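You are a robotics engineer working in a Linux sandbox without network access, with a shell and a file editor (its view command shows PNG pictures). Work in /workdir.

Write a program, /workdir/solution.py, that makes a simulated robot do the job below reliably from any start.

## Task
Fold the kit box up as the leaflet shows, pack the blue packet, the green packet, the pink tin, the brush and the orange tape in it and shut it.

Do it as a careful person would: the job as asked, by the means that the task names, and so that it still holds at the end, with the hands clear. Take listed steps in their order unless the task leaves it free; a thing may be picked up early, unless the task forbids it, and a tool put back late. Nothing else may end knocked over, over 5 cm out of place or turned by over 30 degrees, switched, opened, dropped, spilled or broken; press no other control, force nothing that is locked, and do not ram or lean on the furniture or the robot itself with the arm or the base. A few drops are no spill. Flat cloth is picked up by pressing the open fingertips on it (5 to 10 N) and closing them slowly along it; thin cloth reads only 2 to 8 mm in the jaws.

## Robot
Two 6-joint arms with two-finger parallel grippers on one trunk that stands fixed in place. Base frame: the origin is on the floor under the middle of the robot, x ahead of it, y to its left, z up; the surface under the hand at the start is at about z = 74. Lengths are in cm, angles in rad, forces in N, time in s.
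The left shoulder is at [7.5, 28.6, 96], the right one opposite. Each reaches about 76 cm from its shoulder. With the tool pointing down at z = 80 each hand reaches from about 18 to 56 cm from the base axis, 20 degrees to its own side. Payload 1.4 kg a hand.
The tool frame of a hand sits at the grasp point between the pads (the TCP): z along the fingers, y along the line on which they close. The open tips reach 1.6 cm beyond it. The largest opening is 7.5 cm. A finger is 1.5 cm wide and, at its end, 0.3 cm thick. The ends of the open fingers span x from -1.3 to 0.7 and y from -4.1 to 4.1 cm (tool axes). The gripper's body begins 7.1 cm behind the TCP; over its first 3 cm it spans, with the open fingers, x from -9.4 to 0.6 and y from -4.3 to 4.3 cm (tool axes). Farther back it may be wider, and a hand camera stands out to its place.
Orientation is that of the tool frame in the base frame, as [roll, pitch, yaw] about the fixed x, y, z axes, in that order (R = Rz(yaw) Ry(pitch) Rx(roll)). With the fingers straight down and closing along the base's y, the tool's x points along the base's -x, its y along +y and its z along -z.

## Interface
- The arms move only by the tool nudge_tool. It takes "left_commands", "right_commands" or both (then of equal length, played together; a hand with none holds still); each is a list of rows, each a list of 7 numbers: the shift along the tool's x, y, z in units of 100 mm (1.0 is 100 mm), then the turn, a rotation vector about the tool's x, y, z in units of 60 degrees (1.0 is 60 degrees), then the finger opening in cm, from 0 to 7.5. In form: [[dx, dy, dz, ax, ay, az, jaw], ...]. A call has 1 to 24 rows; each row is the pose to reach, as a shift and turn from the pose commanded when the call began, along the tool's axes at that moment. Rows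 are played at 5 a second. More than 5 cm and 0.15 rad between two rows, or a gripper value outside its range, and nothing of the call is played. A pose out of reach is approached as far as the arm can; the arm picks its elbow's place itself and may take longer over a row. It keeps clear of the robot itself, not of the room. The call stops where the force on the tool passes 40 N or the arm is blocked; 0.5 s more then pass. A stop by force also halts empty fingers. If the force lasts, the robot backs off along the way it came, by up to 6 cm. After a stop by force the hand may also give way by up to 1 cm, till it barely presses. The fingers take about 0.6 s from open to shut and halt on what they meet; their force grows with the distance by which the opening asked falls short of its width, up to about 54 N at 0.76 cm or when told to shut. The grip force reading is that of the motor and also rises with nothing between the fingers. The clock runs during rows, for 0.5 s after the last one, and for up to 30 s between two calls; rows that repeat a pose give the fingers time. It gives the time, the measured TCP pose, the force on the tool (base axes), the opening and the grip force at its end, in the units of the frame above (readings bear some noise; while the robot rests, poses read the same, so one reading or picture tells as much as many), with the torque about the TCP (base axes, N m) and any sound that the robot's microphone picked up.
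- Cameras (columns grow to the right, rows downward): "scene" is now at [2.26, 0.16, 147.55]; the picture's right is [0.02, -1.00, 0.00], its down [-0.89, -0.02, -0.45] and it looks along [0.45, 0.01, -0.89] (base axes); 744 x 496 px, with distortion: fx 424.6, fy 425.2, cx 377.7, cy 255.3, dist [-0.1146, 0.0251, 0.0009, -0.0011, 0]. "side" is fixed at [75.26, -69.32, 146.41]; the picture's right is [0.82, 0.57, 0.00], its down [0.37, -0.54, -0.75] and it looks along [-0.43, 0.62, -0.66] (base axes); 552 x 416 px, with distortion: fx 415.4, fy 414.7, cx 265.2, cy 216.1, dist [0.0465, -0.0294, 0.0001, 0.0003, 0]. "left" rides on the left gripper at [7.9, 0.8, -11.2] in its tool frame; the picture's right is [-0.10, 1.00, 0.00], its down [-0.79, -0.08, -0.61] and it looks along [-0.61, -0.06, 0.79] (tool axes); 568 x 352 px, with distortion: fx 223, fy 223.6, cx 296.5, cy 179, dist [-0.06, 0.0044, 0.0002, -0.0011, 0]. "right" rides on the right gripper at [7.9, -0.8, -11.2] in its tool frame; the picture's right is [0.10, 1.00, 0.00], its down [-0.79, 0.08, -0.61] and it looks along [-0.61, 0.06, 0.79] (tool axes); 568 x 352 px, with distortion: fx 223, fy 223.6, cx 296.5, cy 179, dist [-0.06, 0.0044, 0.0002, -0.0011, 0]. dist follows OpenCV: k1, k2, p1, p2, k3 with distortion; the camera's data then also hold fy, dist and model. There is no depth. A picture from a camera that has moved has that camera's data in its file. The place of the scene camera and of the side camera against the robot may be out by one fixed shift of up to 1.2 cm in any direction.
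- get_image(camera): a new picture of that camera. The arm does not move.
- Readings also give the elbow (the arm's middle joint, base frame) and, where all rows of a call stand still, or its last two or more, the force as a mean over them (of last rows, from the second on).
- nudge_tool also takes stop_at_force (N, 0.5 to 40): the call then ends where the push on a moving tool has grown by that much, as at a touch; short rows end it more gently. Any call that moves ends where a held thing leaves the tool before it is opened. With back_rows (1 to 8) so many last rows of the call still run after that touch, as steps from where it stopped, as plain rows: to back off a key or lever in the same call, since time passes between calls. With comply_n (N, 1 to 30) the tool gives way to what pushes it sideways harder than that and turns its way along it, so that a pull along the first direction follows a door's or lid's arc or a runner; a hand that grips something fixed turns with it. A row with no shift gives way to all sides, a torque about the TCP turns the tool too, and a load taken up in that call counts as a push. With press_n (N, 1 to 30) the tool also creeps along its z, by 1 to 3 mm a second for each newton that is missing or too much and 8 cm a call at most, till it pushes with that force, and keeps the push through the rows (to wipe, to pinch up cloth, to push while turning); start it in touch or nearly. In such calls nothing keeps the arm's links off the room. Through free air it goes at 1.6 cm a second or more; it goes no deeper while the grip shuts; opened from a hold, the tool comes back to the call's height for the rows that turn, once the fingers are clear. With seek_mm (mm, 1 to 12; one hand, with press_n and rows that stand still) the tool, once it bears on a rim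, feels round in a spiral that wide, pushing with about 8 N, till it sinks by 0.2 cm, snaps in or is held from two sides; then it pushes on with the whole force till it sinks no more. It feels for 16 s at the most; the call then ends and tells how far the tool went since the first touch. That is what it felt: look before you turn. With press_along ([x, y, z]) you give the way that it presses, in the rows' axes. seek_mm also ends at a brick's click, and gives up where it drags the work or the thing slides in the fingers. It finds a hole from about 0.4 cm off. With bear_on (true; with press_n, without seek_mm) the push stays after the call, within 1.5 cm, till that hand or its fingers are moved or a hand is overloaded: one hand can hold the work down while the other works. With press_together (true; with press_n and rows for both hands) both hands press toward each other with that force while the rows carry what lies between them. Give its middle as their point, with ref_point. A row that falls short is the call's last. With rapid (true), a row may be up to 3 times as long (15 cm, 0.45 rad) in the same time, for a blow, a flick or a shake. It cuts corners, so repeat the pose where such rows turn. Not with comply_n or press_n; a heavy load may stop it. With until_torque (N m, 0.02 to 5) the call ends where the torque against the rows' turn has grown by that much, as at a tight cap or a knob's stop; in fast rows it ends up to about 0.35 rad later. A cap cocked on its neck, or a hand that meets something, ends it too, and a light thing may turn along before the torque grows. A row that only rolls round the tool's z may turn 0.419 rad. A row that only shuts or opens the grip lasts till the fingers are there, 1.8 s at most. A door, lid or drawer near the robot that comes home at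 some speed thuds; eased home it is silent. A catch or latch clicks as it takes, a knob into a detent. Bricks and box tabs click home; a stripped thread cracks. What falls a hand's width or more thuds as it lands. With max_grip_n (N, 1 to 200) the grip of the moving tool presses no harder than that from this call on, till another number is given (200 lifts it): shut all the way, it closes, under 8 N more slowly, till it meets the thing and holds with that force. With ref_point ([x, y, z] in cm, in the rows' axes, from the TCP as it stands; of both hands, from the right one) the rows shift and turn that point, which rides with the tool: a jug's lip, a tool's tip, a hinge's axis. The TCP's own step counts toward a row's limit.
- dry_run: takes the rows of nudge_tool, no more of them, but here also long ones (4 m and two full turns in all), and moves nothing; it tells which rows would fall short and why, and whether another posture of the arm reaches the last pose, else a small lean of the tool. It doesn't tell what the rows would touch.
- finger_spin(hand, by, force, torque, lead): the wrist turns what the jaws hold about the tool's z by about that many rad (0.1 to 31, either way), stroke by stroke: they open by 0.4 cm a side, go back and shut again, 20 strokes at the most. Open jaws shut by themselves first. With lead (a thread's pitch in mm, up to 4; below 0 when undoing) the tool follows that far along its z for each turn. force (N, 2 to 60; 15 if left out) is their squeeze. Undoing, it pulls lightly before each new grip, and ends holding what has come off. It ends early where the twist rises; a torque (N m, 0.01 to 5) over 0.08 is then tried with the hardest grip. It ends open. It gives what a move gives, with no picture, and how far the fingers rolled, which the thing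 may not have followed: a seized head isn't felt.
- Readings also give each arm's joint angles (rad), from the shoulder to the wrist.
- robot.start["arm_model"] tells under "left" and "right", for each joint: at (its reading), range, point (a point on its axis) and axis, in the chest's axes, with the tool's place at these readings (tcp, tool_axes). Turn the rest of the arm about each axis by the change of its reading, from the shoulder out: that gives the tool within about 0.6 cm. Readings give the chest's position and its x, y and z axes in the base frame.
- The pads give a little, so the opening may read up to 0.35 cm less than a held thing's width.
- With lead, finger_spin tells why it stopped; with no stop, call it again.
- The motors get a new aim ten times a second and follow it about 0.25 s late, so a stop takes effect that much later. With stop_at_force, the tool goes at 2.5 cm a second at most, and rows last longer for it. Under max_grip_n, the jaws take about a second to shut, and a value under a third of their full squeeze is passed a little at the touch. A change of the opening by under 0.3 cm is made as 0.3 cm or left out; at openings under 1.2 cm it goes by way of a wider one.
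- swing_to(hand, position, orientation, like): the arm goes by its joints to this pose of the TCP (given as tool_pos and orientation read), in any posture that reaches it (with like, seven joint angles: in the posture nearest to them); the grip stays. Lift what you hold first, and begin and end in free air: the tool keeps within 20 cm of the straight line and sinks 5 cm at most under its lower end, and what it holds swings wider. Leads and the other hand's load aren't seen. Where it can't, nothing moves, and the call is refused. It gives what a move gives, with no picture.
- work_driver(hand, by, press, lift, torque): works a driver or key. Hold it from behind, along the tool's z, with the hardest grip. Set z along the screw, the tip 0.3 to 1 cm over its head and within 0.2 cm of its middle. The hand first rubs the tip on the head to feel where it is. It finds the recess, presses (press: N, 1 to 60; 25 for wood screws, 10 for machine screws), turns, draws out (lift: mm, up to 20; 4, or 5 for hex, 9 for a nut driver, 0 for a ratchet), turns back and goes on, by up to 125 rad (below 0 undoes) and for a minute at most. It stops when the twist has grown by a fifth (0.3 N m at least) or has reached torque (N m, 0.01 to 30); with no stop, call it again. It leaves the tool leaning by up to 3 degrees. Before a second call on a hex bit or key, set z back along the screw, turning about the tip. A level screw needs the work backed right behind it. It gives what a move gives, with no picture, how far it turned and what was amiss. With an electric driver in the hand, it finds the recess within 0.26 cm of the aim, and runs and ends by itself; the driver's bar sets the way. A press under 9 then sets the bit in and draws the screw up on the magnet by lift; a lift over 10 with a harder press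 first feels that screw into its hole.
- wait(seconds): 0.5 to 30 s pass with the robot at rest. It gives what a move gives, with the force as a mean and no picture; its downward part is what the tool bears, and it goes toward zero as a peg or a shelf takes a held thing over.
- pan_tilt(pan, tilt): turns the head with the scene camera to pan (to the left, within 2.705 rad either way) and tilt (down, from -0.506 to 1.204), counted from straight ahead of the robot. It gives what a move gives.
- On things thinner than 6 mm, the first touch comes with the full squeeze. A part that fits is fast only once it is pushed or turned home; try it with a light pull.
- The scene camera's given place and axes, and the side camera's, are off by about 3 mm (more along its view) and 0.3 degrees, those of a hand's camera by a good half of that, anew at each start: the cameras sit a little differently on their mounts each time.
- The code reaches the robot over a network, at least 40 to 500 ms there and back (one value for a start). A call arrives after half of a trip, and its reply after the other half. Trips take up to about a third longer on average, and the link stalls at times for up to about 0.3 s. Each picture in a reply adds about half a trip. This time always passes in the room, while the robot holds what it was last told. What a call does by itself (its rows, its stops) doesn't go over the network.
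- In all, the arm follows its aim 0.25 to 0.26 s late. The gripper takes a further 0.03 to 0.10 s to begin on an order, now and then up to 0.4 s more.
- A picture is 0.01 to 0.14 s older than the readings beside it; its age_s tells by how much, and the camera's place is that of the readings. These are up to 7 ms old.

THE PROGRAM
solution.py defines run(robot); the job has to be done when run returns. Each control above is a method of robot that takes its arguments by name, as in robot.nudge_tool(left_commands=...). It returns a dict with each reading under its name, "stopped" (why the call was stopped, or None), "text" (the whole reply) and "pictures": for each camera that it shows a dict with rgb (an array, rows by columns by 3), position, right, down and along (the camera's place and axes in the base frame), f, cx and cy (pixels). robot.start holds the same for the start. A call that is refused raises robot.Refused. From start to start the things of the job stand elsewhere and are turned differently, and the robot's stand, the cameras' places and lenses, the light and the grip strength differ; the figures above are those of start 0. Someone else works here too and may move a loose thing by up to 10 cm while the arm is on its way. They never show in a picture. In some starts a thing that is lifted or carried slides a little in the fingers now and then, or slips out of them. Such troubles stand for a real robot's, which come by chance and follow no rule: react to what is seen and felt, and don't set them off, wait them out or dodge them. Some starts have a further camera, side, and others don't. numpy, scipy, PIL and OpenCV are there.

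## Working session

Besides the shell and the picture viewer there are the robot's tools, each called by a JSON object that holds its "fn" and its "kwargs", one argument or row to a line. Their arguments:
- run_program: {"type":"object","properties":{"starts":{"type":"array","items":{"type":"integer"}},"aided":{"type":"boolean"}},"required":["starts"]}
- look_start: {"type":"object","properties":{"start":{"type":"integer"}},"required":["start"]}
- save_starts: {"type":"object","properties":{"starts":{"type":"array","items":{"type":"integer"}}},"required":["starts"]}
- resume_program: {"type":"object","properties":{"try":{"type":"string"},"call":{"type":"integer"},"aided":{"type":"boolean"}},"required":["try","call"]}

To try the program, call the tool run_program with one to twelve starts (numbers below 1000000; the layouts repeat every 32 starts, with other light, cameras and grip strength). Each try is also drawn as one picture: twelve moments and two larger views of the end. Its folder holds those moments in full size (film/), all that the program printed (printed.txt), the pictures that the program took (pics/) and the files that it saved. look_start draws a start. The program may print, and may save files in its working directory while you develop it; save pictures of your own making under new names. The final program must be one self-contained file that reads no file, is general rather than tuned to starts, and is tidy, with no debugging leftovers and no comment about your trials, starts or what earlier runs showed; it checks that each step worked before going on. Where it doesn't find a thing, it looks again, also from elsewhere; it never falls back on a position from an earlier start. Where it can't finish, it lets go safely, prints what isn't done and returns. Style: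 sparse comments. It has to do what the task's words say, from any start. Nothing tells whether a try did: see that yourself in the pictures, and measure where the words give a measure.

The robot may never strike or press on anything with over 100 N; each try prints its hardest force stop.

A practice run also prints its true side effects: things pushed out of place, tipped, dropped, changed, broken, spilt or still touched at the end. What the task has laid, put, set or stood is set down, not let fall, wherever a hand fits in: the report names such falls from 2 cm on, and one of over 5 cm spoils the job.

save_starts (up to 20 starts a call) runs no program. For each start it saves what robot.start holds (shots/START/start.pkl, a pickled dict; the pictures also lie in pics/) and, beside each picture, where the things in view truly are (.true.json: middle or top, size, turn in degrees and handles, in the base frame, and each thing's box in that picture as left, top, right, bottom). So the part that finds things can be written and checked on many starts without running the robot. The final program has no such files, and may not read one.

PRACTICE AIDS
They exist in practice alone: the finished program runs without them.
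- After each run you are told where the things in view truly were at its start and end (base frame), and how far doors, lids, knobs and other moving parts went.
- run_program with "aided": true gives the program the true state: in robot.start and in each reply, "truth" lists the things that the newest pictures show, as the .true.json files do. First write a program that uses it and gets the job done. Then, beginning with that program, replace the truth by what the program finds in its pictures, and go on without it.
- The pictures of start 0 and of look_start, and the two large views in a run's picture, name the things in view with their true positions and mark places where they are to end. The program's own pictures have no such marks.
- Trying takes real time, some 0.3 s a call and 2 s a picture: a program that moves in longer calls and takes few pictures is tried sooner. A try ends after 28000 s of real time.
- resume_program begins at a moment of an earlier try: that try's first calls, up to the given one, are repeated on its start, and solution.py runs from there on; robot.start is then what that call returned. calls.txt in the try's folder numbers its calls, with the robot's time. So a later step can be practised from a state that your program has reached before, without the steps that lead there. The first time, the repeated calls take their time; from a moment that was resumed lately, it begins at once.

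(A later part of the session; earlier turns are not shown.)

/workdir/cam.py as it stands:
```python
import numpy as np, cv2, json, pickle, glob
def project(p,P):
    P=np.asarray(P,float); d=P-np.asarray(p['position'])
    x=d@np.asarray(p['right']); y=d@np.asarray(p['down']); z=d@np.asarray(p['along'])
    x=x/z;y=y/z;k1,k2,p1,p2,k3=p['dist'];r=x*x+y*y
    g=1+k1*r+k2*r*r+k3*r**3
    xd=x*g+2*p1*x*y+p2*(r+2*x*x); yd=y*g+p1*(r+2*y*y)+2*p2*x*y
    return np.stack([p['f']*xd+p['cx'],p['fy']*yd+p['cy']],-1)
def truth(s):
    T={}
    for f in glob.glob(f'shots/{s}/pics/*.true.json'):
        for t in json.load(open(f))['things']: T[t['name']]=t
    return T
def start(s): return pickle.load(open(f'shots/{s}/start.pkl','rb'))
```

{"fn": "resume_program", "kwargs": {
  "try": "047_start27",
  "call": 495,
  "aided": true
}}

```text
start 27: the program ran to its end; ended at 871 s after 40 calls; force stops 0; side effects: wj kit lid is still touched; picture: runs/050_start27/film.png
truly, at the start (base frame, cm): kit box middle [44.3, -5.6, 74.1], turned 5.0 degrees; blue packet middle [36.0, -42.2, 74.9], turned -77.0 degrees; kit box inside top [44.3, -5.4, 74.3], turned 5.0 degrees; green packet middle [52.5, -47.4, 74.9], turned 61.0 degrees; pink tin middle [57.8, -34.0, 74.8], turned 19.0 degrees; brush middle [42.0, 37.0, 74.9], turned -46.0 degrees; orange tape middle [62.8, 32.6, 74.9], turned -150.0 degrees; kit box lid flap middle [41.6, 28.0, 74.1], turned to 0.0 degrees (shut 90.0, open 0.0); kit box left lid wing middle [30.8, 16.7, 74.1], turned to 0.0 degrees (shut 90.0, open 0.0); kit box lid middle [42.5, 17.3, 74.1], turned to 0.0 degrees (shut 90.0, open 0.0); kit box left front ear middle [32.6, -18.3, 74.1], turned to -0.0 degrees (shut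 90.0, open 0.0); kit box inner wall middle [45.7, -23.0, 74.1], turned to -0.0 degrees (shut 90.0, open 0.0); kit box right lid wing middle [54.1, 18.6, 74.1], turned to 0.0 degrees (shut 90.0, open 0.0); kit box wall top middle [45.4, -20.1, 74.1], turned to -0.0 degrees (shut 90.0, open 0.0); kit box left back ear middle [30.7, 5.1, 74.1], turned to 0.0 degrees (shut 90.0, open 0.0)
truly, at the end (base frame, cm): kit box middle [36.8, -7.2, 74.2], turned 14.0 degrees; blue packet middle [36.0, -42.2, 74.9], turned -77.0 degrees; kit box inside top [36.7, -7.0, 74.3], turned 14.0 degrees; green packet middle [52.5, -47.4, 74.9], turned 61.0 degrees; pink tin middle [57.8, -34.0, 74.8], turned 19.0 degrees; brush middle [42.0, 37.0, 74.9], turned -46.0 degrees; orange tape middle [62.8, 32.6, 74.9], turned -150.0 degrees; kit box lid middle [31.4, 15.1, 74.1], turned to 0.1 degrees (shut 90.0, open 0.0); kit box wall top middle [38.8, -15.8, 79.3], turned to 81.3 degrees (shut 90.0, open 0.0); kit box back wall middle [34.0, 4.2, 74.1], turned to -0.1 degrees (shut 90.0, open 0.0); kit box inner wall middle [38.7, -15.4, 76.9], turned to 97.8 degrees (shut 90.0, open 0.0); kit box front wall middle [38.9, -16.1, 76.7], turned to 89.5 degrees (shut 90.0, open 0.0); kit box left back ear middle [27.5, 0.0, 76.7], turned to 83.7 degrees (shut 90.0, open 0.0); kit box right back ear middle [41.7, 3.6, 76.7], turned to 80.6 degrees (shut 90.0, open 0.0); kit box left lid wing middle [19.9, 12.7, 74.1], turned to 0.0 degrees (shut 90.0, open 0.0); kit box right lid wing middle [42.7, 18.2, 74.2], turned to 0.3 degrees (shut 90.0, open 0.0)
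truly, parts that move: kit box lid flap turns from 90 (shut) to 0 (open) degrees: 0 at the start, 0 to 0 on the way, 0 at the end; kit box left lid wing turns from 90 (shut) to 0 (open) degrees: 0 at the start, 0 to 0 on the way, 0 at the end; kit box lid turns from 90 (shut) to 0 (open) degrees: 0 at the start, 0 to 2.5 on the way, 0.1 at the end; kit box left front ear turns from 90 (shut) to 0 (open) degrees: -0 at the start, -0 to -0 on the way, -0 at the end; kit box inner wall turns from 90 (shut) to 0 (open) degrees: -0 at the start, -0 to 110.9 on the way, 97.8 at the end; kit box right lid wing turns from 90 (shut) to 0 (open) degrees: 0 at the start, 0 to 0.4 on the way, 0.3 at the end; kit box wall top turns from 90 (shut) to 0 (open) degrees: -0 at the start, -0 to 83.2 on the way, 81.3 at the end; kit box left back ear turns from 90 (shut) to 0 (open) degrees: 0 at the start, 0 to 83.7 on the way, 83.7 at the end
499 821s grip None 14 0.86 21.0 | [36.7 -7.2 14. ] fro=90 top=69 inn=111 s+~91 fe+~90 be+=81 s-~91 fe-~90 be-=84
502 824s seat None 14 12 0.9 21.0 [-0.4 -8.5  2.3] [  0.5  -0.3 -12.9] | [36.7 -7.2 14. ] 
506 830s grip None 14 1.26 8.4 | [36.7 -7.2 14. ] top=71 inn=102
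509 834s seat None 14 24 1.19 14.8 [-0.4 -8.3  2.2] [  0.9  -0.8 -24. ] | [36.7 -7.2 14. ] top=69 inn=105
513 841s grip None 20 0.86 26.5 | [36.7 -7.2 14. ] inn=110
516 845s seat None 20 28 0.9 27.2 [-0.5 -8.5  2.1] [  0.8  -0.9 -27.5] | [36.7 -7.2 14. ] top=77 inn=104
520 852s grip None 8 0.94 7.6 | [36.7 -7.2 14. ] 
    521 heard: click, click
523 855s seat None 8 20 0.94 8.8 [-0.1 -8.5  0.7] [  0.3  -0.4 -11.2] | [36.7 -7.2 14. ] top=83 inn=97
527 862s grip None 200 0.86 51.0 | [36.7 -7.2 14. ] 
530 865s seat None 200 28 0.86 50.7 [-0.6 -8.5  2.3] [  0.9  -0.8 -28.7] | [36.7 -7.2 14. ] 
535 870s end None | [36.8 -7.2 14. ] top=81
```

```bash
cd /workdir; ls; wc -l src/*.py fit0.py mock.py; cat mk.sh; cat /tmp/sub.py
```

```text
an10.py
an9.py
box.py
cam.py
ck
fit0.py
mk.sh
mock.py
mont.py
old
pics
runs
shots
solution.py
src
start0
v
   84 src/a_base.py
  134 src/b_reach.py
  126 src/c_arm.py
   87 src/d_box.py
   14 src/d_room.py
  199 src/e_rig.py
  253 src/g_strokes.py
  318 src/h_fold.py
   73 src/x_aid.py
   39 src/x_eyes.py
   27 src/x_main.py
   55 fit0.py
   49 mock.py
 1458 total
#!/bin/bash
cd /workdir; (cat src/a_base.py src/b_reach.py src/c_arm.py src/d_box.py src/d_room.py src/e_rig.py src/x_aid.py; sed -n '/^WING=/p' box.py; cat fit0.py src/x_eyes.py src/g_strokes.py src/h_fold.py ${1:-src/x_main.py}) > solution.py
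def sub(path, old, new, count=1):
    s = open(path).read()
    assert old in s, (path, old)
    open(path, 'w').write(s.replace(old, new, count))
H, G, B, M, E, D, C = ['/workdir/src/' + f for f in ('h_fold.py', 'g_strokes.py', 'b_reach.py', 'x_main.py', 'e_rig.py', 'd_box.py', 'c_arm.py')]
```

```bash
cd /workdir; cat src/a_base.py src/b_reach.py src/c_arm.py src/d_box.py src/d_room.py
```

```text
import numpy as np
import cv2
from scipy.spatial.transform import Rotation

DEG = np.pi / 180
EX, EY, EZ = np.eye(3)
HANDS = ('left', 'right')
OTHER = dict(left='right', right='left')
TABLE = 74.
TIP = np.array([0.05, 0., 1.6])


class Trouble(Exception):
    """A step that did not work."""


def vec(*a):
    return np.array(a, float)


def norm(v):
    return np.linalg.norm(v, axis=-1)


def unit(v):
    v = np.asarray(v, float)
    return v / norm(v)[..., None]


def dot(a, b):
    return (a * b).sum(-1)


def cross(a, b):
    a, b = np.asarray(a, float), np.asarray(b, float)
    return a[..., [1, 2, 0]] * b[..., [2, 0, 1]] - a[..., [2, 0, 1]] * b[..., [1, 2, 0]]


def along(amount, direction):
    return np.asarray(amount, float)[..., None] * direction


def turned(R, v):
    return (R @ np.asarray(v, float)[..., None])[..., 0]


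def skew(a):
    return cross(np.eye(3), np.asarray(a, float)[..., None, :])


def spin(axis, angle):
    K, a = skew(axis), np.asarray(angle, float)[..., None, None]
    return np.eye(3) + np.sin(a) * K + (1 - np.cos(a)) * (K @ K)


def rotv(v):
    v = np.asarray(v, float)
    if v.ndim == 1:
        return cv2.Rodrigues(v)[0]
    return spin(v / (norm(v)[..., None] + 1e-12), norm(v))


def logr(R):
    w = vec(R[2, 1] - R[1, 2], R[0, 2] - R[2, 0], R[1, 0] - R[0, 1]) / 2
    s, c = np.sqrt(w @ w), (R[0, 0] + R[1, 1] + R[2, 2] - 1) / 2
    if c < -0.9:
        return Rotation.from_matrix(R).as_rotvec()
    return w * (np.arctan2(s, c) / s if s > 1e-9 else 1.)


def frame(z, x):
    z, x = np.broadcast_arrays(unit(z), np.asarray(x, float))
    x = unit(x - along(dot(z, x), z))
    return np.stack([x, cross(z, x), z], -1)


def wrap(a, period=2 * np.pi):
    return (a + period / 2) % period - period / 2


def grid(*values):
    """Every combination of the values, one flat array for each."""
    return [a.ravel() for a in np.meshgrid(*[np.asarray(v, float) for v in values], indexing='ij')]


# ---------------------------------------------------------------- reach and clearance

LOW, HIGH = vec(-2.58, -1.54, .3, -1.54, .03, -2.06), vec(3.02, 2.06, 3.05, 1.54, 3.11, 2.06)
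# x, y, z, radius, share of the jaw's opening in y
BALLS = np.array([[-4.4, 0, -12, 3.2, 0], [7.9, 0, -11.2, 2.2, 0], [3, 0, -12, 1, 0], [-4.4, 0, -16.7, 3.6, 0]] +
                 [[x, y * s, z, r, k * s] for s in (1, -1) for x, y, z, r, k in
                  ((-1.2, 2.6, -8.6, 2.5, 0), (-7.6, 2.6, -8.6, 2.5, 0), (-1.3, .8, -2.8, 1.9, .5),
                   (-1.2, 1.3, -5.8, 2, .5), (-5.2, 1.3, -5.8, 2, .5))])
RADII = np.r_[BALLS[:, 3], 4.2, 4.5, 4, 4]
HULL = np.array([[7.9, 0, -11.2, 2.8, 0], [-4.4, 0, -16.7, 4, 0]] +
                [[x, y * s, z, 0, k * s] for s in (1, -1) for x, y, z, k in
                 ((-9.4, 4.3, -7.1, 0), (.6, 4.3, -7.1, 0), (-8, 2.8, -5.8, .5), (.7, 2.8, -5.8, .5))])


def pitched(out, angle):
    return along(np.sin(angle), out) + along(np.cos(angle), EZ)


def on_hand(table, tip, R, jaw):
    local = table[:, :3] - TIP + along(np.asarray(jaw)[..., None] * table[:, 4], EY)
    return tip[..., None, :] + local @ np.swapaxes(R, -1, -2)


def posture(side, tip, R):
    """Nominal joint angles, spare reach (cm) and points on the forearm for arrays of fingertip poses."""
    z, x = R[..., 2], R[..., 0]
    w = tip - 4.41 * x - 18.25 * z
    turn = np.arctan2(w[..., 1] - 30 * side, w[..., 0] - 6)
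    out = along(np.cos(turn), EX) + along(np.sin(turn), EY)
    n = cross(EZ, out)
    pitch = np.arctan2(dot(z, out), z[..., 2]) % (2 * np.pi)
    link = pitched(out, pitch)
    wrist, shoulder = w - 7.39 * link, vec(6, 30 * side, 96) + 2 * out
    a, b = dot(wrist - shoulder, out), wrist[..., 2] - 96
    d = np.hypot(a, b)
    bend = np.arccos(np.clip((d * d - 26.4 ** 2 - 25.22 ** 2) / (2 * 26.4 * 25.22), -1, 1))
    lift = np.arctan2(a, b) - np.arctan2(25.22 * np.sin(bend), 26.4 + 25.22 * np.cos(bend))
    inward = cross(n, link)
    q = np.stack([-side * turn, lift, bend + .242, pitch - lift - bend - .242,
                  np.pi / 2 + side * np.arcsin(np.clip(dot(z, n), -1, 1)),
                  -side * np.arctan2(dot(cross(inward, x), z), dot(inward, x))], -1)
    spare = np.minimum(51.3 - d, 20 * np.minimum(q - LOW, HIGH - q).min(-1))
    elbow = shoulder + 26.4 * pitched(out, lift)
    return q, spare, np.stack([w - 5 * inward] + [wrist + (elbow - wrist) * t for t in (0, .25, .5, 1)], -2)


def tip_pose(side, q):
    """The inverse of posture."""
    turn, lift, bend, pitch, yaw, roll = np.moveaxis(q, -1, 0)
    out = along(np.cos(turn), EX) + along(-side * np.sin(turn), EY)
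    n, link = cross(EZ, out), pitched(out, lift + bend + pitch)
    z = along(np.sin(yaw), link) - along(side * np.cos(yaw), n)
    x = turned(spin(z, -side * roll), cross(n, link))
    w = vec(6, 30 * side, 96) + 2 * out + 26.4 * pitched(out, lift) + 25.22 * pitched(out, lift + bend - .242) + 7.39 * link
    return w + 4.41 * x + 18.25 * z, frame(z, x)


def covering(tip, R, jaw, forearm):
    return np.concatenate([on_hand(BALLS, tip, R, jaw), forearm[..., :4, :]], -2)


def plate_gap(balls):
    return (np.hypot(np.maximum(balls[..., 0] - 16, 0), np.maximum(balls[..., 2] - 90, 0)) - RADII).min(-1) - 1


def arm_gap(balls, others):
    """Gap between arrays of covered arms and one list of covered arms."""
    others, radii = others.reshape(-1, 3), np.resize(RADII, others.size // 3)
    square = dot(balls, balls)[..., None] + dot(others, others) - 2 * balls @ others.T
    return ((np.sqrt(np.maximum(square, 0)) - radii).min(-1) - RADII).min(-1)


def floor_gap(tip, R, jaw):
    return (on_hand(HULL, tip, R, jaw)[..., 2] - HULL[:, 3]).min(-1) - TABLE


def hand_gap(tip, R, jaw, points):
    """A lower bound of the distance from the hand to the nearest of the points."""
    x, y, z = np.moveaxis((points - tip[..., None, :]) @ R, -1, 0)
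    y, back = abs(y), -z
    wide = y - np.asarray(jaw)[..., None] / 2
    finger = np.maximum.reduce([x - .65, (-x - .65 - back) * .71, -x - 8, -wide, (wide - .3 - .34 * back) * .95, z, back - 8.7])
    body = np.maximum.reduce([x - .6, -x - 9.4, y - 4.3, 8.7 - back, back - 22])
    camera = np.maximum.reduce([x - 10.2, -x, y - 2.8, 10.4 - back, back - 15.5])
    return np.minimum(np.minimum(finger, body), camera).min(-1, initial=99.)


def strained(tip, R, force):
    """Roughly the pose to command so that the fingertips push with that force; and the wrist's twist."""
    lever = R @ vec(4.41, 0, 21.1)
    twist = cross(lever, force) / 900
    return tip + cross(twist, lever) + .2 * force, rotv(twist) @ R, norm(twist)


def leanings(limit, step=10, rolls=24):
    """Tool orientations that point down within so many degrees."""
    a, b, roll = grid(*[np.arange(-limit, limit + 1, step)] * 2, np.arange(rolls) * 2 * np.pi / rolls)
    return (rotv((along(a, EX) + along(b, EY)) * DEG) @ spin(EZ, roll) @ frame(-EZ, -EX))[np.hypot(a, b) <= limit + 3]


def key(tip, R, jaw=0., force=(0, 0, 0), moment=(0, 0, 0)):
    """A waypoint: fingertip pose, opening and the push that the hand is to exert there."""
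    return [np.asarray(v, float) for v in (tip, R, jaw, force, moment)]


class Stroke:
    """Alternative runs of waypoints, as arrays over (alternative, waypoint)."""

    def __init__(self, keys, cost=0., end=0., **traits):
        shapes = ((3,), (3, 3), (), (3,), (3,))
        n = np.broadcast_shapes((1,), *[v.shape[:v.ndim - len(s)] for k in keys for v, s in zip(k, shapes)])
        self.tip, self.R, self.jaw, self.force, self.moment = (
            np.stack([np.broadcast_to(k[i], n + s) for k in keys], 1) for i, s in enumerate(shapes))
        self.cost, self.end, self.index = np.zeros(n) + cost, np.zeros(n) + end, np.arange(n[0])
        self.__dict__.update(traits)

    def only(self, chosen):
        new = Stroke.__new__(Stroke)
        new.__dict__ = {name: v[chosen] for name, v in self.__dict__.items()}
        return new

    def moved(self, R, t):
        new = self.only(slice(None))
        new.tip, new.R, new.force, new.moment = self.tip @ R.T + t, R @ self.R, self.force @ R.T, self.moment @ R.T
        return new

    def keys(self, i=0):
        return [key(*k) for k in zip(self.tip[i], self.R[i], self.jaw[i], self.force[i], self.moment[i])]

    def balls(self, side):
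        poses = (self.tip, self.R), strained(self.tip, self.R, self.force)[:2]
        return np.concatenate([covering(tip, R, self.jaw, posture(side, tip, R)[2]) for tip, R in poses], 1)


# ---------------------------------------------------------------- arms

JOINTS = [0, 1, 3, 4, 5, 6]
STIFF = vec(80, 80, 80, 10, 10, 10)                      # N m / rad
DRAG, LOAD_DRAG = vec(.42, .42, .36, .11, .115, .115), 0.15
FLEX = vec(.04, .04, .03, .42, .35, .35) * DEG           # rad / N m, beyond the encoders
PLAY = vec(.16, .07, .02, .03, .08, .06) * DEG


class Arm:
    """Kinematics of one arm and a model of its soft joints."""

    def __init__(self, name, start):
        m, chest = start['arm_model'][name], np.array(start['chest position'])
        self.name, self.side = name, 1 if name == 'left' else -1
        self.q0 = np.array(m['at'])[JOINTS]
        self.lo, self.hi = np.array(m['range'])[JOINTS].T
        self.points = np.array(m['point'])[JOINTS] + chest
        self.axes = np.array([unit(m['axis'][j]) for j in JOINTS])
        self.gens = [(skew(a), skew(a) @ skew(a)) for a in self.axes]
        self.p0 = np.array(m['tcp']) + chest
        self.R0 = Rotation.from_matrix(np.array(m['tool_axes']).T).as_matrix()
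        self.offset = np.zeros(6)
        self.read(start)
        self.cmd = self.q.copy()
        self.aim = self.fk(self.q)[:2]
        self.jaw = self.width
        self.rub = np.zeros(6)
        self.force = np.zeros(6)
        self.goal = None
        self.way = self.q.copy()
        self.lost = False

    def fk(self, q):
        R, t = np.eye(3), np.zeros(3)
        P, A = np.empty((6, 3)), np.empty((6, 3))
        d = q - self.q0
        s, c = np.sin(d), 1 - np.cos(d)
        for i, (K, KK) in enumerate(self.gens):
            P[i], A[i] = R @ self.points[i] + t, R @ self.axes[i]
            R = R + R @ (s[i] * K + c[i] * KK)
            t = P[i] - R @ self.points[i]
        return R @ self.p0 + t, R @ self.R0, P, A

    def ik(self, p, R, q, steps=40):
        """Joint angles for a TCP pose, and what is left of the error in cm."""
        q = np.array(q, float)
        for _ in range(steps):
            pc, Rc, P, A = self.fk(q)
            e = np.concatenate([p - pc, 20 * logr(R @ Rc.T)])
            if e @ e < 1e-5:
                break
            J = np.vstack([cross(A, pc - P).T, 20 * A.T])
            d = np.linalg.solve(J.T @ J + np.eye(6) * min(4., .05 + e @ e), J.T @ e)
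            new = np.clip(q + d * min(1., .5 / max(abs(d).max(), 1e-9)), self.lo, self.hi)
            if abs(new - q).max() < 1e-5:
                break
            q = new
        return q, float(np.sqrt(e @ e))

    def read(self, reply):
        p = np.array(reply[self.name + '_tool_pos'])
        R = Rotation.from_euler('xyz', reply[self.name + '_orientation']).as_matrix()
        self.q = self.ik(p, R, np.array(reply[self.name + '_joint angles'])[JOINTS])[0]
        self.width, self.squeeze = reply[self.name + '_grip_width'], reply[self.name + '_finger_force']

    def planned(self):
        p, R = self.fk(self.way)[:2]
        return p + R @ TIP, R

    def balls(self):
        poses = self.planned(), (self.aim[0] + self.aim[1] @ TIP, self.aim[1])
        return np.array([covering(tip, R, self.jaw, posture(self.side, tip, R)[2]) for tip, R in poses])

    def lose_track(self):
        self.cmd, self.aim, self.goal = self.q.copy(), self.fk(self.q)[:2], None
        self.force = np.zeros(6)
        self.way, self.lost = self.true_q(), True

    def torques(self, q, force):
        """Joint torques of the arm's weight and of a push by the tool."""
        p, R, P, A = self.fk(q)
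        mass = vec(0, 1.2, 1., .45, .35, .6) * 9.8
        at = np.array([P[0], (P[1] + P[2]) / 2, (P[2] + P[3]) / 2, P[4], P[5], p + R @ vec(-4, 0, -8)])
        moment = np.cumsum((mass[:, None] * at)[::-1], 0)[::-1] - np.cumsum(mass[::-1])[::-1, None] * P
        weight = (cross(moment, -EZ) * A).sum(1) / 100
        return weight, (cross(A, p + R @ TIP - P) @ force[:3] + A @ force[3:]) / 100

    def hidden(self, q, force, rub):
        """True joint angles minus read ones."""
        weight, push = self.torques(q, force)
        return self.offset + FLEX * (weight - push) - PLAY * rub

    def true_q(self):
        return self.q + self.hidden(self.q, self.force, self.rub)

    def pose(self):
        p, R = self.fk(self.true_q())[:2]
        return p + R @ TIP, R

    def lag(self):
        """Joint torques that the motors exert beyond the arm's weight."""
        return (self.cmd - self.q) * STIFF

    def felt(self):
        """The push of the tool, as the joints' deflection shows it."""
        p, R, P, A = self.fk(self.q)
        weight, push = self.torques(self.q, self.force)
        drag = DRAG + LOAD_DRAG * abs(push - weight)
        J = cross(A, p + R @ TIP - P) / 100 / drag[:, None]
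        return np.linalg.lstsq(J, self.lag() / drag - self.rub, rcond=None)[0]

    def commands(self, track):
        """Motor aims for a list of (true joint angles, push): deflection and friction are added in."""
        out, last, rub = [], self.q if self.goal is None else self.goal, self.rub
        for theta, force in track:
            weight, push = self.torques(theta, force)
            q = theta - self.offset - FLEX * (weight - push)
            rub = np.clip(rub + (q - last) / (0.12 * DEG), -1, 1)
            last = q
            drag = DRAG + LOAD_DRAG * abs(push - weight)
            out.append(np.clip(q + PLAY * rub + (push + rub * drag) / STIFF, self.lo + .004, self.hi - .004))
        self.rub, self.goal, self.force, self.way = rub, last, np.array(track[-1][1], float), track[-1][0]
        return out


# ---------------------------------------------------------------- the box

# Box frame: u across, v from the front wall toward the lid, z up from the table.
CARD = .3
SPRING = .52                                             # share of its deepest fold that a crease keeps


def both_sides(half):
    return half + [(-u, v) for u, v in half[::-1]]


def panel_table():
    """name: parent, middle of the crease, outward direction, outline; all as the blank lies flat."""
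    table = {
        'base': (None, (0, 0), (0, 1), both_sides([(10.15, -9.15), (10.15, 9.15)])),
        'front': ('base', (0, -9.15), (0, -1), both_sides([(10.2, -14.2), (10.2, -9.15)])),
        'top': ('front', (0, -14.2), (0, -1), both_sides([(9.85, -14.9), (9.85, -14.2)])),
        'inner': ('top', (0, -14.9), (0, -1), both_sides([(9.55, -19.82), (9.85, -14.9)])),
        'back': ('base', (0, 9.15), (0, 1), both_sides([(10.2, 9.15), (10.2, 14.2)])),
        'lid': ('back', (0, 14.2), (0, 1), both_sides([(9.7, 14.2), (9.7, 31.55)])),
        'flap': ('lid', (0, 31.55), (0, 1), both_sides([(9.4, 31.55), (8.15, 35.92)]))}
    ear = [(10.5, 8.8), (15.05, 8.8), (15.05, 12.8), (13.9, 14.7), (10.5, 14.7)]
    wing = [(9.7, 15.), (11.6, 16.05), (13.1, 18.), (14.05, 19.6), (14.05, 29.5), (9.7, 31.05)]
    for s, tag in ((1, '+'), (-1, '-')):
        def mirrored(points, t=1):
            return [(s * u, t * v) for u, v in points][::s * t]
        table['side' + tag] = 'base', (10.15 * s, 0), (s, 0), mirrored([(10.15, -8.8), (15.2, -8.8), (15.2, 8.8), (10.15, 8.8)])
        table['front ear' + tag] = 'side' + tag, (12.8 * s, -8.8), (0, -1), mirrored(ear, -1)
        table['back ear' + tag] = 'side' + tag, (12.8 * s, 8.8), (0, 1), mirrored(ear)
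        table['wing' + tag] = 'lid', (9.7 * s, 24.5), (s, 0), mirrored(wing)
    return table


class Panel:
    def __init__(self, parent, crease, out, outline):
        self.parent, self.crease, self.out = parent, vec(*crease, CARD / 2), vec(*out, 0)
        self.axis = cross(self.out, EZ)
        self.corners = np.array([(u, v, CARD / 2) for u, v in outline])
        self.length = ((self.corners - self.crease) @ self.out).max()
        self.rim = np.vstack([np.linspace(a, b, int(norm(b - a) / 1.2) + 1, endpoint=False)
                              for a, b in zip(self.corners, np.roll(self.corners, -1, 0))])


PANELS = {name: Panel(*row) for name, row in panel_table().items()}


def panel_frames(angle):
    """For each panel the motion (R, t) that takes it from lying flat to its place in the box frame."""
    frames = {'base': (np.eye(3), np.zeros(3))}
    for name, panel in PANELS.items():
        if panel.parent:
            Q, (R, t) = rotv(panel.axis * angle[name] * DEG), frames[panel.parent]
            frames[name] = R @ Q, t + R @ (panel.crease - Q @ panel.crease)
    return frames


def placement(pose):
    return rotv(EZ * pose[2]), vec(pose[0], pose[1], TABLE)


def family(name):
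    return [name] + [n for child, panel in PANELS.items() if panel.parent == name for n in family(child)]


class Box:
    def __init__(self, pose):
        self.pose = np.array(pose, float)
        self.angle = dict.fromkeys(PANELS, 0.)

    def rims(self, skip=(), **angles):
        """Points on the panels' outlines, in the box frame."""
        frames = panel_frames({**self.angle, **angles})
        return np.vstack([PANELS[n].rim[:0 if n in skip else None] @ R.T + t for n, (R, t) in frames.items()])

    def raised(self, skip=(), **angles):
        points = self.rims(skip, **angles)
        return points[points[:, 2] > 1.2]

    def world(self, points, pose=None):
        R, t = placement(self.pose if pose is None else pose)
        return points @ R.T + t

    def local(self, points):
        R, t = placement(self.pose)
        return (points - t) @ R


class Room:
    def __init__(self):
        pass

    def gap(self, balls):
        return np.full(balls.shape[:-2], 9.)

    def loose(self):
        return np.zeros((0, 3))

    def fit(self, rims, base):
        return 9.
```

```bash
cd /workdir; cat src/e_rig.py
```

```text
# ---------------------------------------------------------------- moving

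def badness(margins):
    return np.exp(-margins.clip(-20)).sum(1) + 25 * (margins.min(1) < 0)


class Plan:
    """The alternative of a stroke that a hand is to play."""

    def __init__(self, arm, stroke, i, score, margin):
        self.arm, self.hand, self.stroke = arm, arm.name, stroke.only([i])
        self.keys, self.index, self.score, self.margin = stroke.keys(i), stroke.index[i], score, margin

    def balls(self):
        return self.stroke.balls(self.arm.side)[0]


class Rig:
    """Both arms: playing waypoints, choosing among strokes and travelling clear of things."""

    def __init__(self, robot):
        self.robot = robot
        self.arms = {hand: Arm(hand, robot.start) for hand in HANDS}
        self.room, self.box = Room(), None
        self.random = np.random.default_rng(0)
        self.heard, self.last, self.failures = '', None, []

    def note(self, reply):
        for arm in self.arms.values():
            arm.read(reply)
        self.heard += reply['text']
        return reply

    def play(self, arm, aims, jaws, hold=1, **options):
        rows = []
        for aim, last, jaw in zip(aims, [arm.cmd] + aims, jaws):
            (p0, R0), (p1, R1) = arm.fk(last)[:2], arm.fk(aim)[:2]
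            n = int(max(norm(p1 - p0) / 4.5, norm(logr(R0.T @ R1)) / .135)) + 1
            rows += [(last + (aim - last) * i / n, float(np.clip(jaw, 0, 7.5))) for i in range(1, n + 1)]
        rows += rows[-1:] * hold
        for i in range(0, len(rows), 24):
            (p0, R0), commands = arm.aim, []
            for arm.cmd, arm.jaw in rows[i:i + 24]:
                p, R = arm.aim = arm.fk(arm.cmd)[:2]
                commands.append([*(R0.T @ (p - p0) / 10), *(logr(R0.T @ R) / (60 * DEG)), arm.jaw])
            reply = self.note(self.robot.nudge_tool(**{arm.name + '_commands': commands}, **options))
            if reply['stopped'] or 'out of reach' in reply['text'] and not arm.lost:
                for each in self.arms.values():
                    each.lose_track()
                raise Trouble(f"the {arm.name} arm stopped: {reply['stopped'] or 'out of reach'}")

    def move(self, arm, keys, step=2., **options):
        """Go through waypoints in straight lines."""
        theta, (p0, R0), push0, jaw0 = arm.way, arm.planned(), arm.force, arm.jaw
        track, jaws = [], []
        for p, R, jaw, force, moment in keys:
            push, turn = np.r_[force, moment], logr(R0.T @ R)
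            n = int(max(norm(p - p0) / step, norm(turn) / min(.11, step * .06), norm(force - push0[:3]) / 4)) + 1
            for t in np.arange(1, n + 1) / n:
                Rt = R0 @ rotv(turn * t)
                theta = arm.ik(p0 + (p - p0) * t - Rt @ TIP, Rt, theta)[0]
                track.append((theta, push0 + (push - push0) * t))
                jaws.append(jaw0 + (jaw - jaw0) * t if jaw > 0 else 0.)
            p0, R0, push0, jaw0 = p, R, push, jaw
        self.play(arm, arm.commands(track), jaws, **options)

    def grip(self, arm, jaw, force=200, hold=2):
        self.play(arm, [arm.cmd], [jaw], hold=hold, max_grip_n=force)
        return arm.width

    def obstacles(self, skip=(), pose=None, **angles):
        points = [self.box.world(self.box.raised(skip, **angles), pose)] if self.box else []
        return np.vstack(points + [self.room.loose()])

    def shunned(self, hand, stroke):
        """What it costs each alternative to resemble one that has failed."""
        return sum(4 * np.exp(-norm(stroke.tip[:, 0] - f.keys[0][0]) / 4 - norm(norm(stroke.R[:, 0] - f.keys[0][1])) / .4)
                   for f in self.failures if f.hand == hand)

    def choose(self, stroke, points=None, others=None, hands=HANDS):
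        """The best alternative of a stroke, by its margins to the arm's limits and to things."""
        best = None
        for hand in hands:
            arm, s = self.arms[hand], stroke
            tip, R, twist = strained(s.tip, s.R, s.force)
            q, spare = posture(arm.side, s.tip, s.R)[:2]
            jump = abs(np.diff(q, axis=1)).max((1, 2), initial=0)
            M = np.c_[np.minimum(spare, posture(arm.side, tip, R)[1]).min(1) - 1, (.22 - twist.max(1)) * 40, (1.3 - jump) * 6,
                      2 * floor_gap(s.tip, s.R, s.jaw).min(1)]
            cost = s.cost + self.shunned(hand, s)
            rank = badness(M) + cost
            order = np.argsort(rank)
            for first in range(0, len(order), 250):
                keep = order[first:first + 250]
                if best and rank[keep[0]] > min(best.score, 30):
                    break
                part = s.only(keep)
                balls = part.balls(arm.side)
                planned = balls[:, :s.tip.shape[1]]
                margins = [M[keep], 2 * plate_gap(balls).min(1) - .4, self.room.gap(planned).min(1),
                           planned[..., -4:, 2].min((1, 2)) - TABLE - 5]
                if points is not None:
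                    margins.append(2 * hand_gap(part.tip, part.R, part.jaw, points).min(1))
                if others is not None:
                    margins.append(arm_gap(balls, others).min(1) - 3)
                margins = np.column_stack(margins)
                score = badness(margins) + cost[keep]
                i = score.argmin()
                if best is None or score[i] < best.score:
                    best = Plan(arm, part, i, score[i], margins[i].min())
                    best.margins = margins[i]
        return best

    def clearances(self, arm, q, jaw, points, carried):
        tip, R = tip_pose(arm.side, q)
        forearm = posture(arm.side, tip, R)[2]
        balls = covering(tip, R, jaw, forearm)
        low = np.minimum(floor_gap(tip, R, jaw), tip[..., 2] - abs(R[..., 2, 1]) * jaw / 2 - TABLE)
        gaps = [plate_gap(balls) + 1, self.room.gap(balls), arm_gap(balls, self.arms[OTHER[arm.name]].balls()) - 2,
                low - 1 - carried, hand_gap(tip - carried * EZ, R, jaw, points), hand_gap(tip, R, jaw, points),
                np.maximum(norm(forearm[..., :2] - vec(2, 0)) - 12, 10 - forearm[..., 0]).min(-1)]
        return np.stack(gaps, -1)

    def travel(self, arm, goal, carried=0., speed=.13):
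        """Go by the joints to a waypoint, round whatever is in the way."""
        tip, R, jaw = goal[:3]
        start, end = arm.way, arm.ik(tip - R @ TIP, R, posture(arm.side, tip, R)[0])[0]
        wide, points = max(jaw, arm.width), self.obstacles()
        ends = self.clearances(arm, np.array([start, end]), wide, points, carried)

        def samples(route):
            legs = [np.linspace(a, b, int(abs(b - a).max() / speed) + 2)[1:] for a, b in zip(route, route[1:])]
            return np.vstack(legs)

        def lifted(q, by):
            return q - by * vec(0, 1, 0, -.5, 0, 0)

        best = None
        for attempt in range(120):
            if attempt < 4:
                by = .12 * attempt
                route = [start, lifted(start, by), lifted(end, by), end] if by else [start, end]
            else:
                noise = self.random.normal(size=(2, 6)) * vec(.2, .2, .2, .3, .3, .3) * min(2., attempt / 30)
                share = self.random.uniform(0, .4, 2)
                vias = np.array([start + (end - start) * share[0], end + (start - end) * share[1]])
                route = [start, *np.clip(lifted(vias, self.random.uniform(0, .45)) + noise, LOW + .1, HIGH - .1), end]
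            q = samples(route)
            need = np.minimum.reduce([np.full((len(q), 1), 2.) + 0 * ends[0]] +
                                     [e - .2 + 3 * abs(q - at).max(1)[:, None] for e, at in zip(ends, (start, end))])
            slack = (self.clearances(arm, q, wide, points, carried) - need).min()
            if best is None or slack > best[0]:
                best = slack, q
            if slack > 0:
                break
        if best[0] < -1.2:
            raise Trouble(f'no free way for the {arm.name} arm')
        self.play(arm, arm.commands([(q, np.zeros(6)) for q in best[1]]), [jaw] * len(best[1]))

    def park(self, arm, others=None):
        """Draw an arm back, clear of where the other one is and is going."""
        turn, reach = grid((-10, 5, 20, 35, 50), (21, 26))
        out = along(np.cos(turn * DEG), EX) + along(arm.side * np.sin(turn * DEG), EY)
        stroke = Stroke([key(vec(6, 30 * arm.side, 97) + along(reach, out), frame(.2 * out - EZ, -out), arm.jaw)],
                        cost=abs(turn - 35) / 50 + reach / 100)
        there = self.arms[OTHER[arm.name]].balls()
        plan = self.choose(stroke, others=there if others is None else np.vstack([there, others]), hands=[arm.name])
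        if norm(arm.planned()[0] - plan.keys[0][0]) > 1:
            self.travel(arm, plan.keys[0])

    def begin(self, plan):
        self.park(self.arms[OTHER[plan.hand]], plan.balls())
        self.last = plan
        self.travel(plan.arm, plan.keys[0])

    def withdraw(self, arm, jaw=None):
        """Let go, back away from the work and take up the thread after a stop."""
        for attempt in range(3):
            try:
                tip, R = arm.pose()
                jaw = min(7.5, 2 * arm.width + 2.5) if jaw is None else jaw
                if tip[2] < TABLE + 20:
                    self.move(arm, [key(tip, R, arm.jaw)])
                    self.grip(arm, jaw)
                    back, up, inward = grid((0, 2, 4.5), (0, 3, 6), (0, 3, 6))
                    away = tip - along(back, R[:, 2])
                    end = away + along(up, EZ) + along(inward, unit((vec(6, 30 * arm.side, 0) - tip) * vec(1, 1, 0)))
                    stroke = Stroke([key(away, R, jaw), key(end, R, jaw)], cost=9 - back - .7 * up + .2 * inward)
                    self.move(arm, self.choose(stroke, hands=[arm.name]).keys)
                if arm.lost:
                    q, (p, R) = arm.q.copy(), arm.fk(arm.q)[:2]
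                    self.note(self.robot.swing_to(hand=arm.name, position=list(p), like=list(np.insert(q, 2, 0)),
                                                  orientation=list(Rotation.from_matrix(R).as_euler('xyz'))))
                    arm.cmd, arm.aim, arm.goal, arm.lost = q, (p, R), None, False
                return
            except (Trouble, self.robot.Refused):
                continue
```

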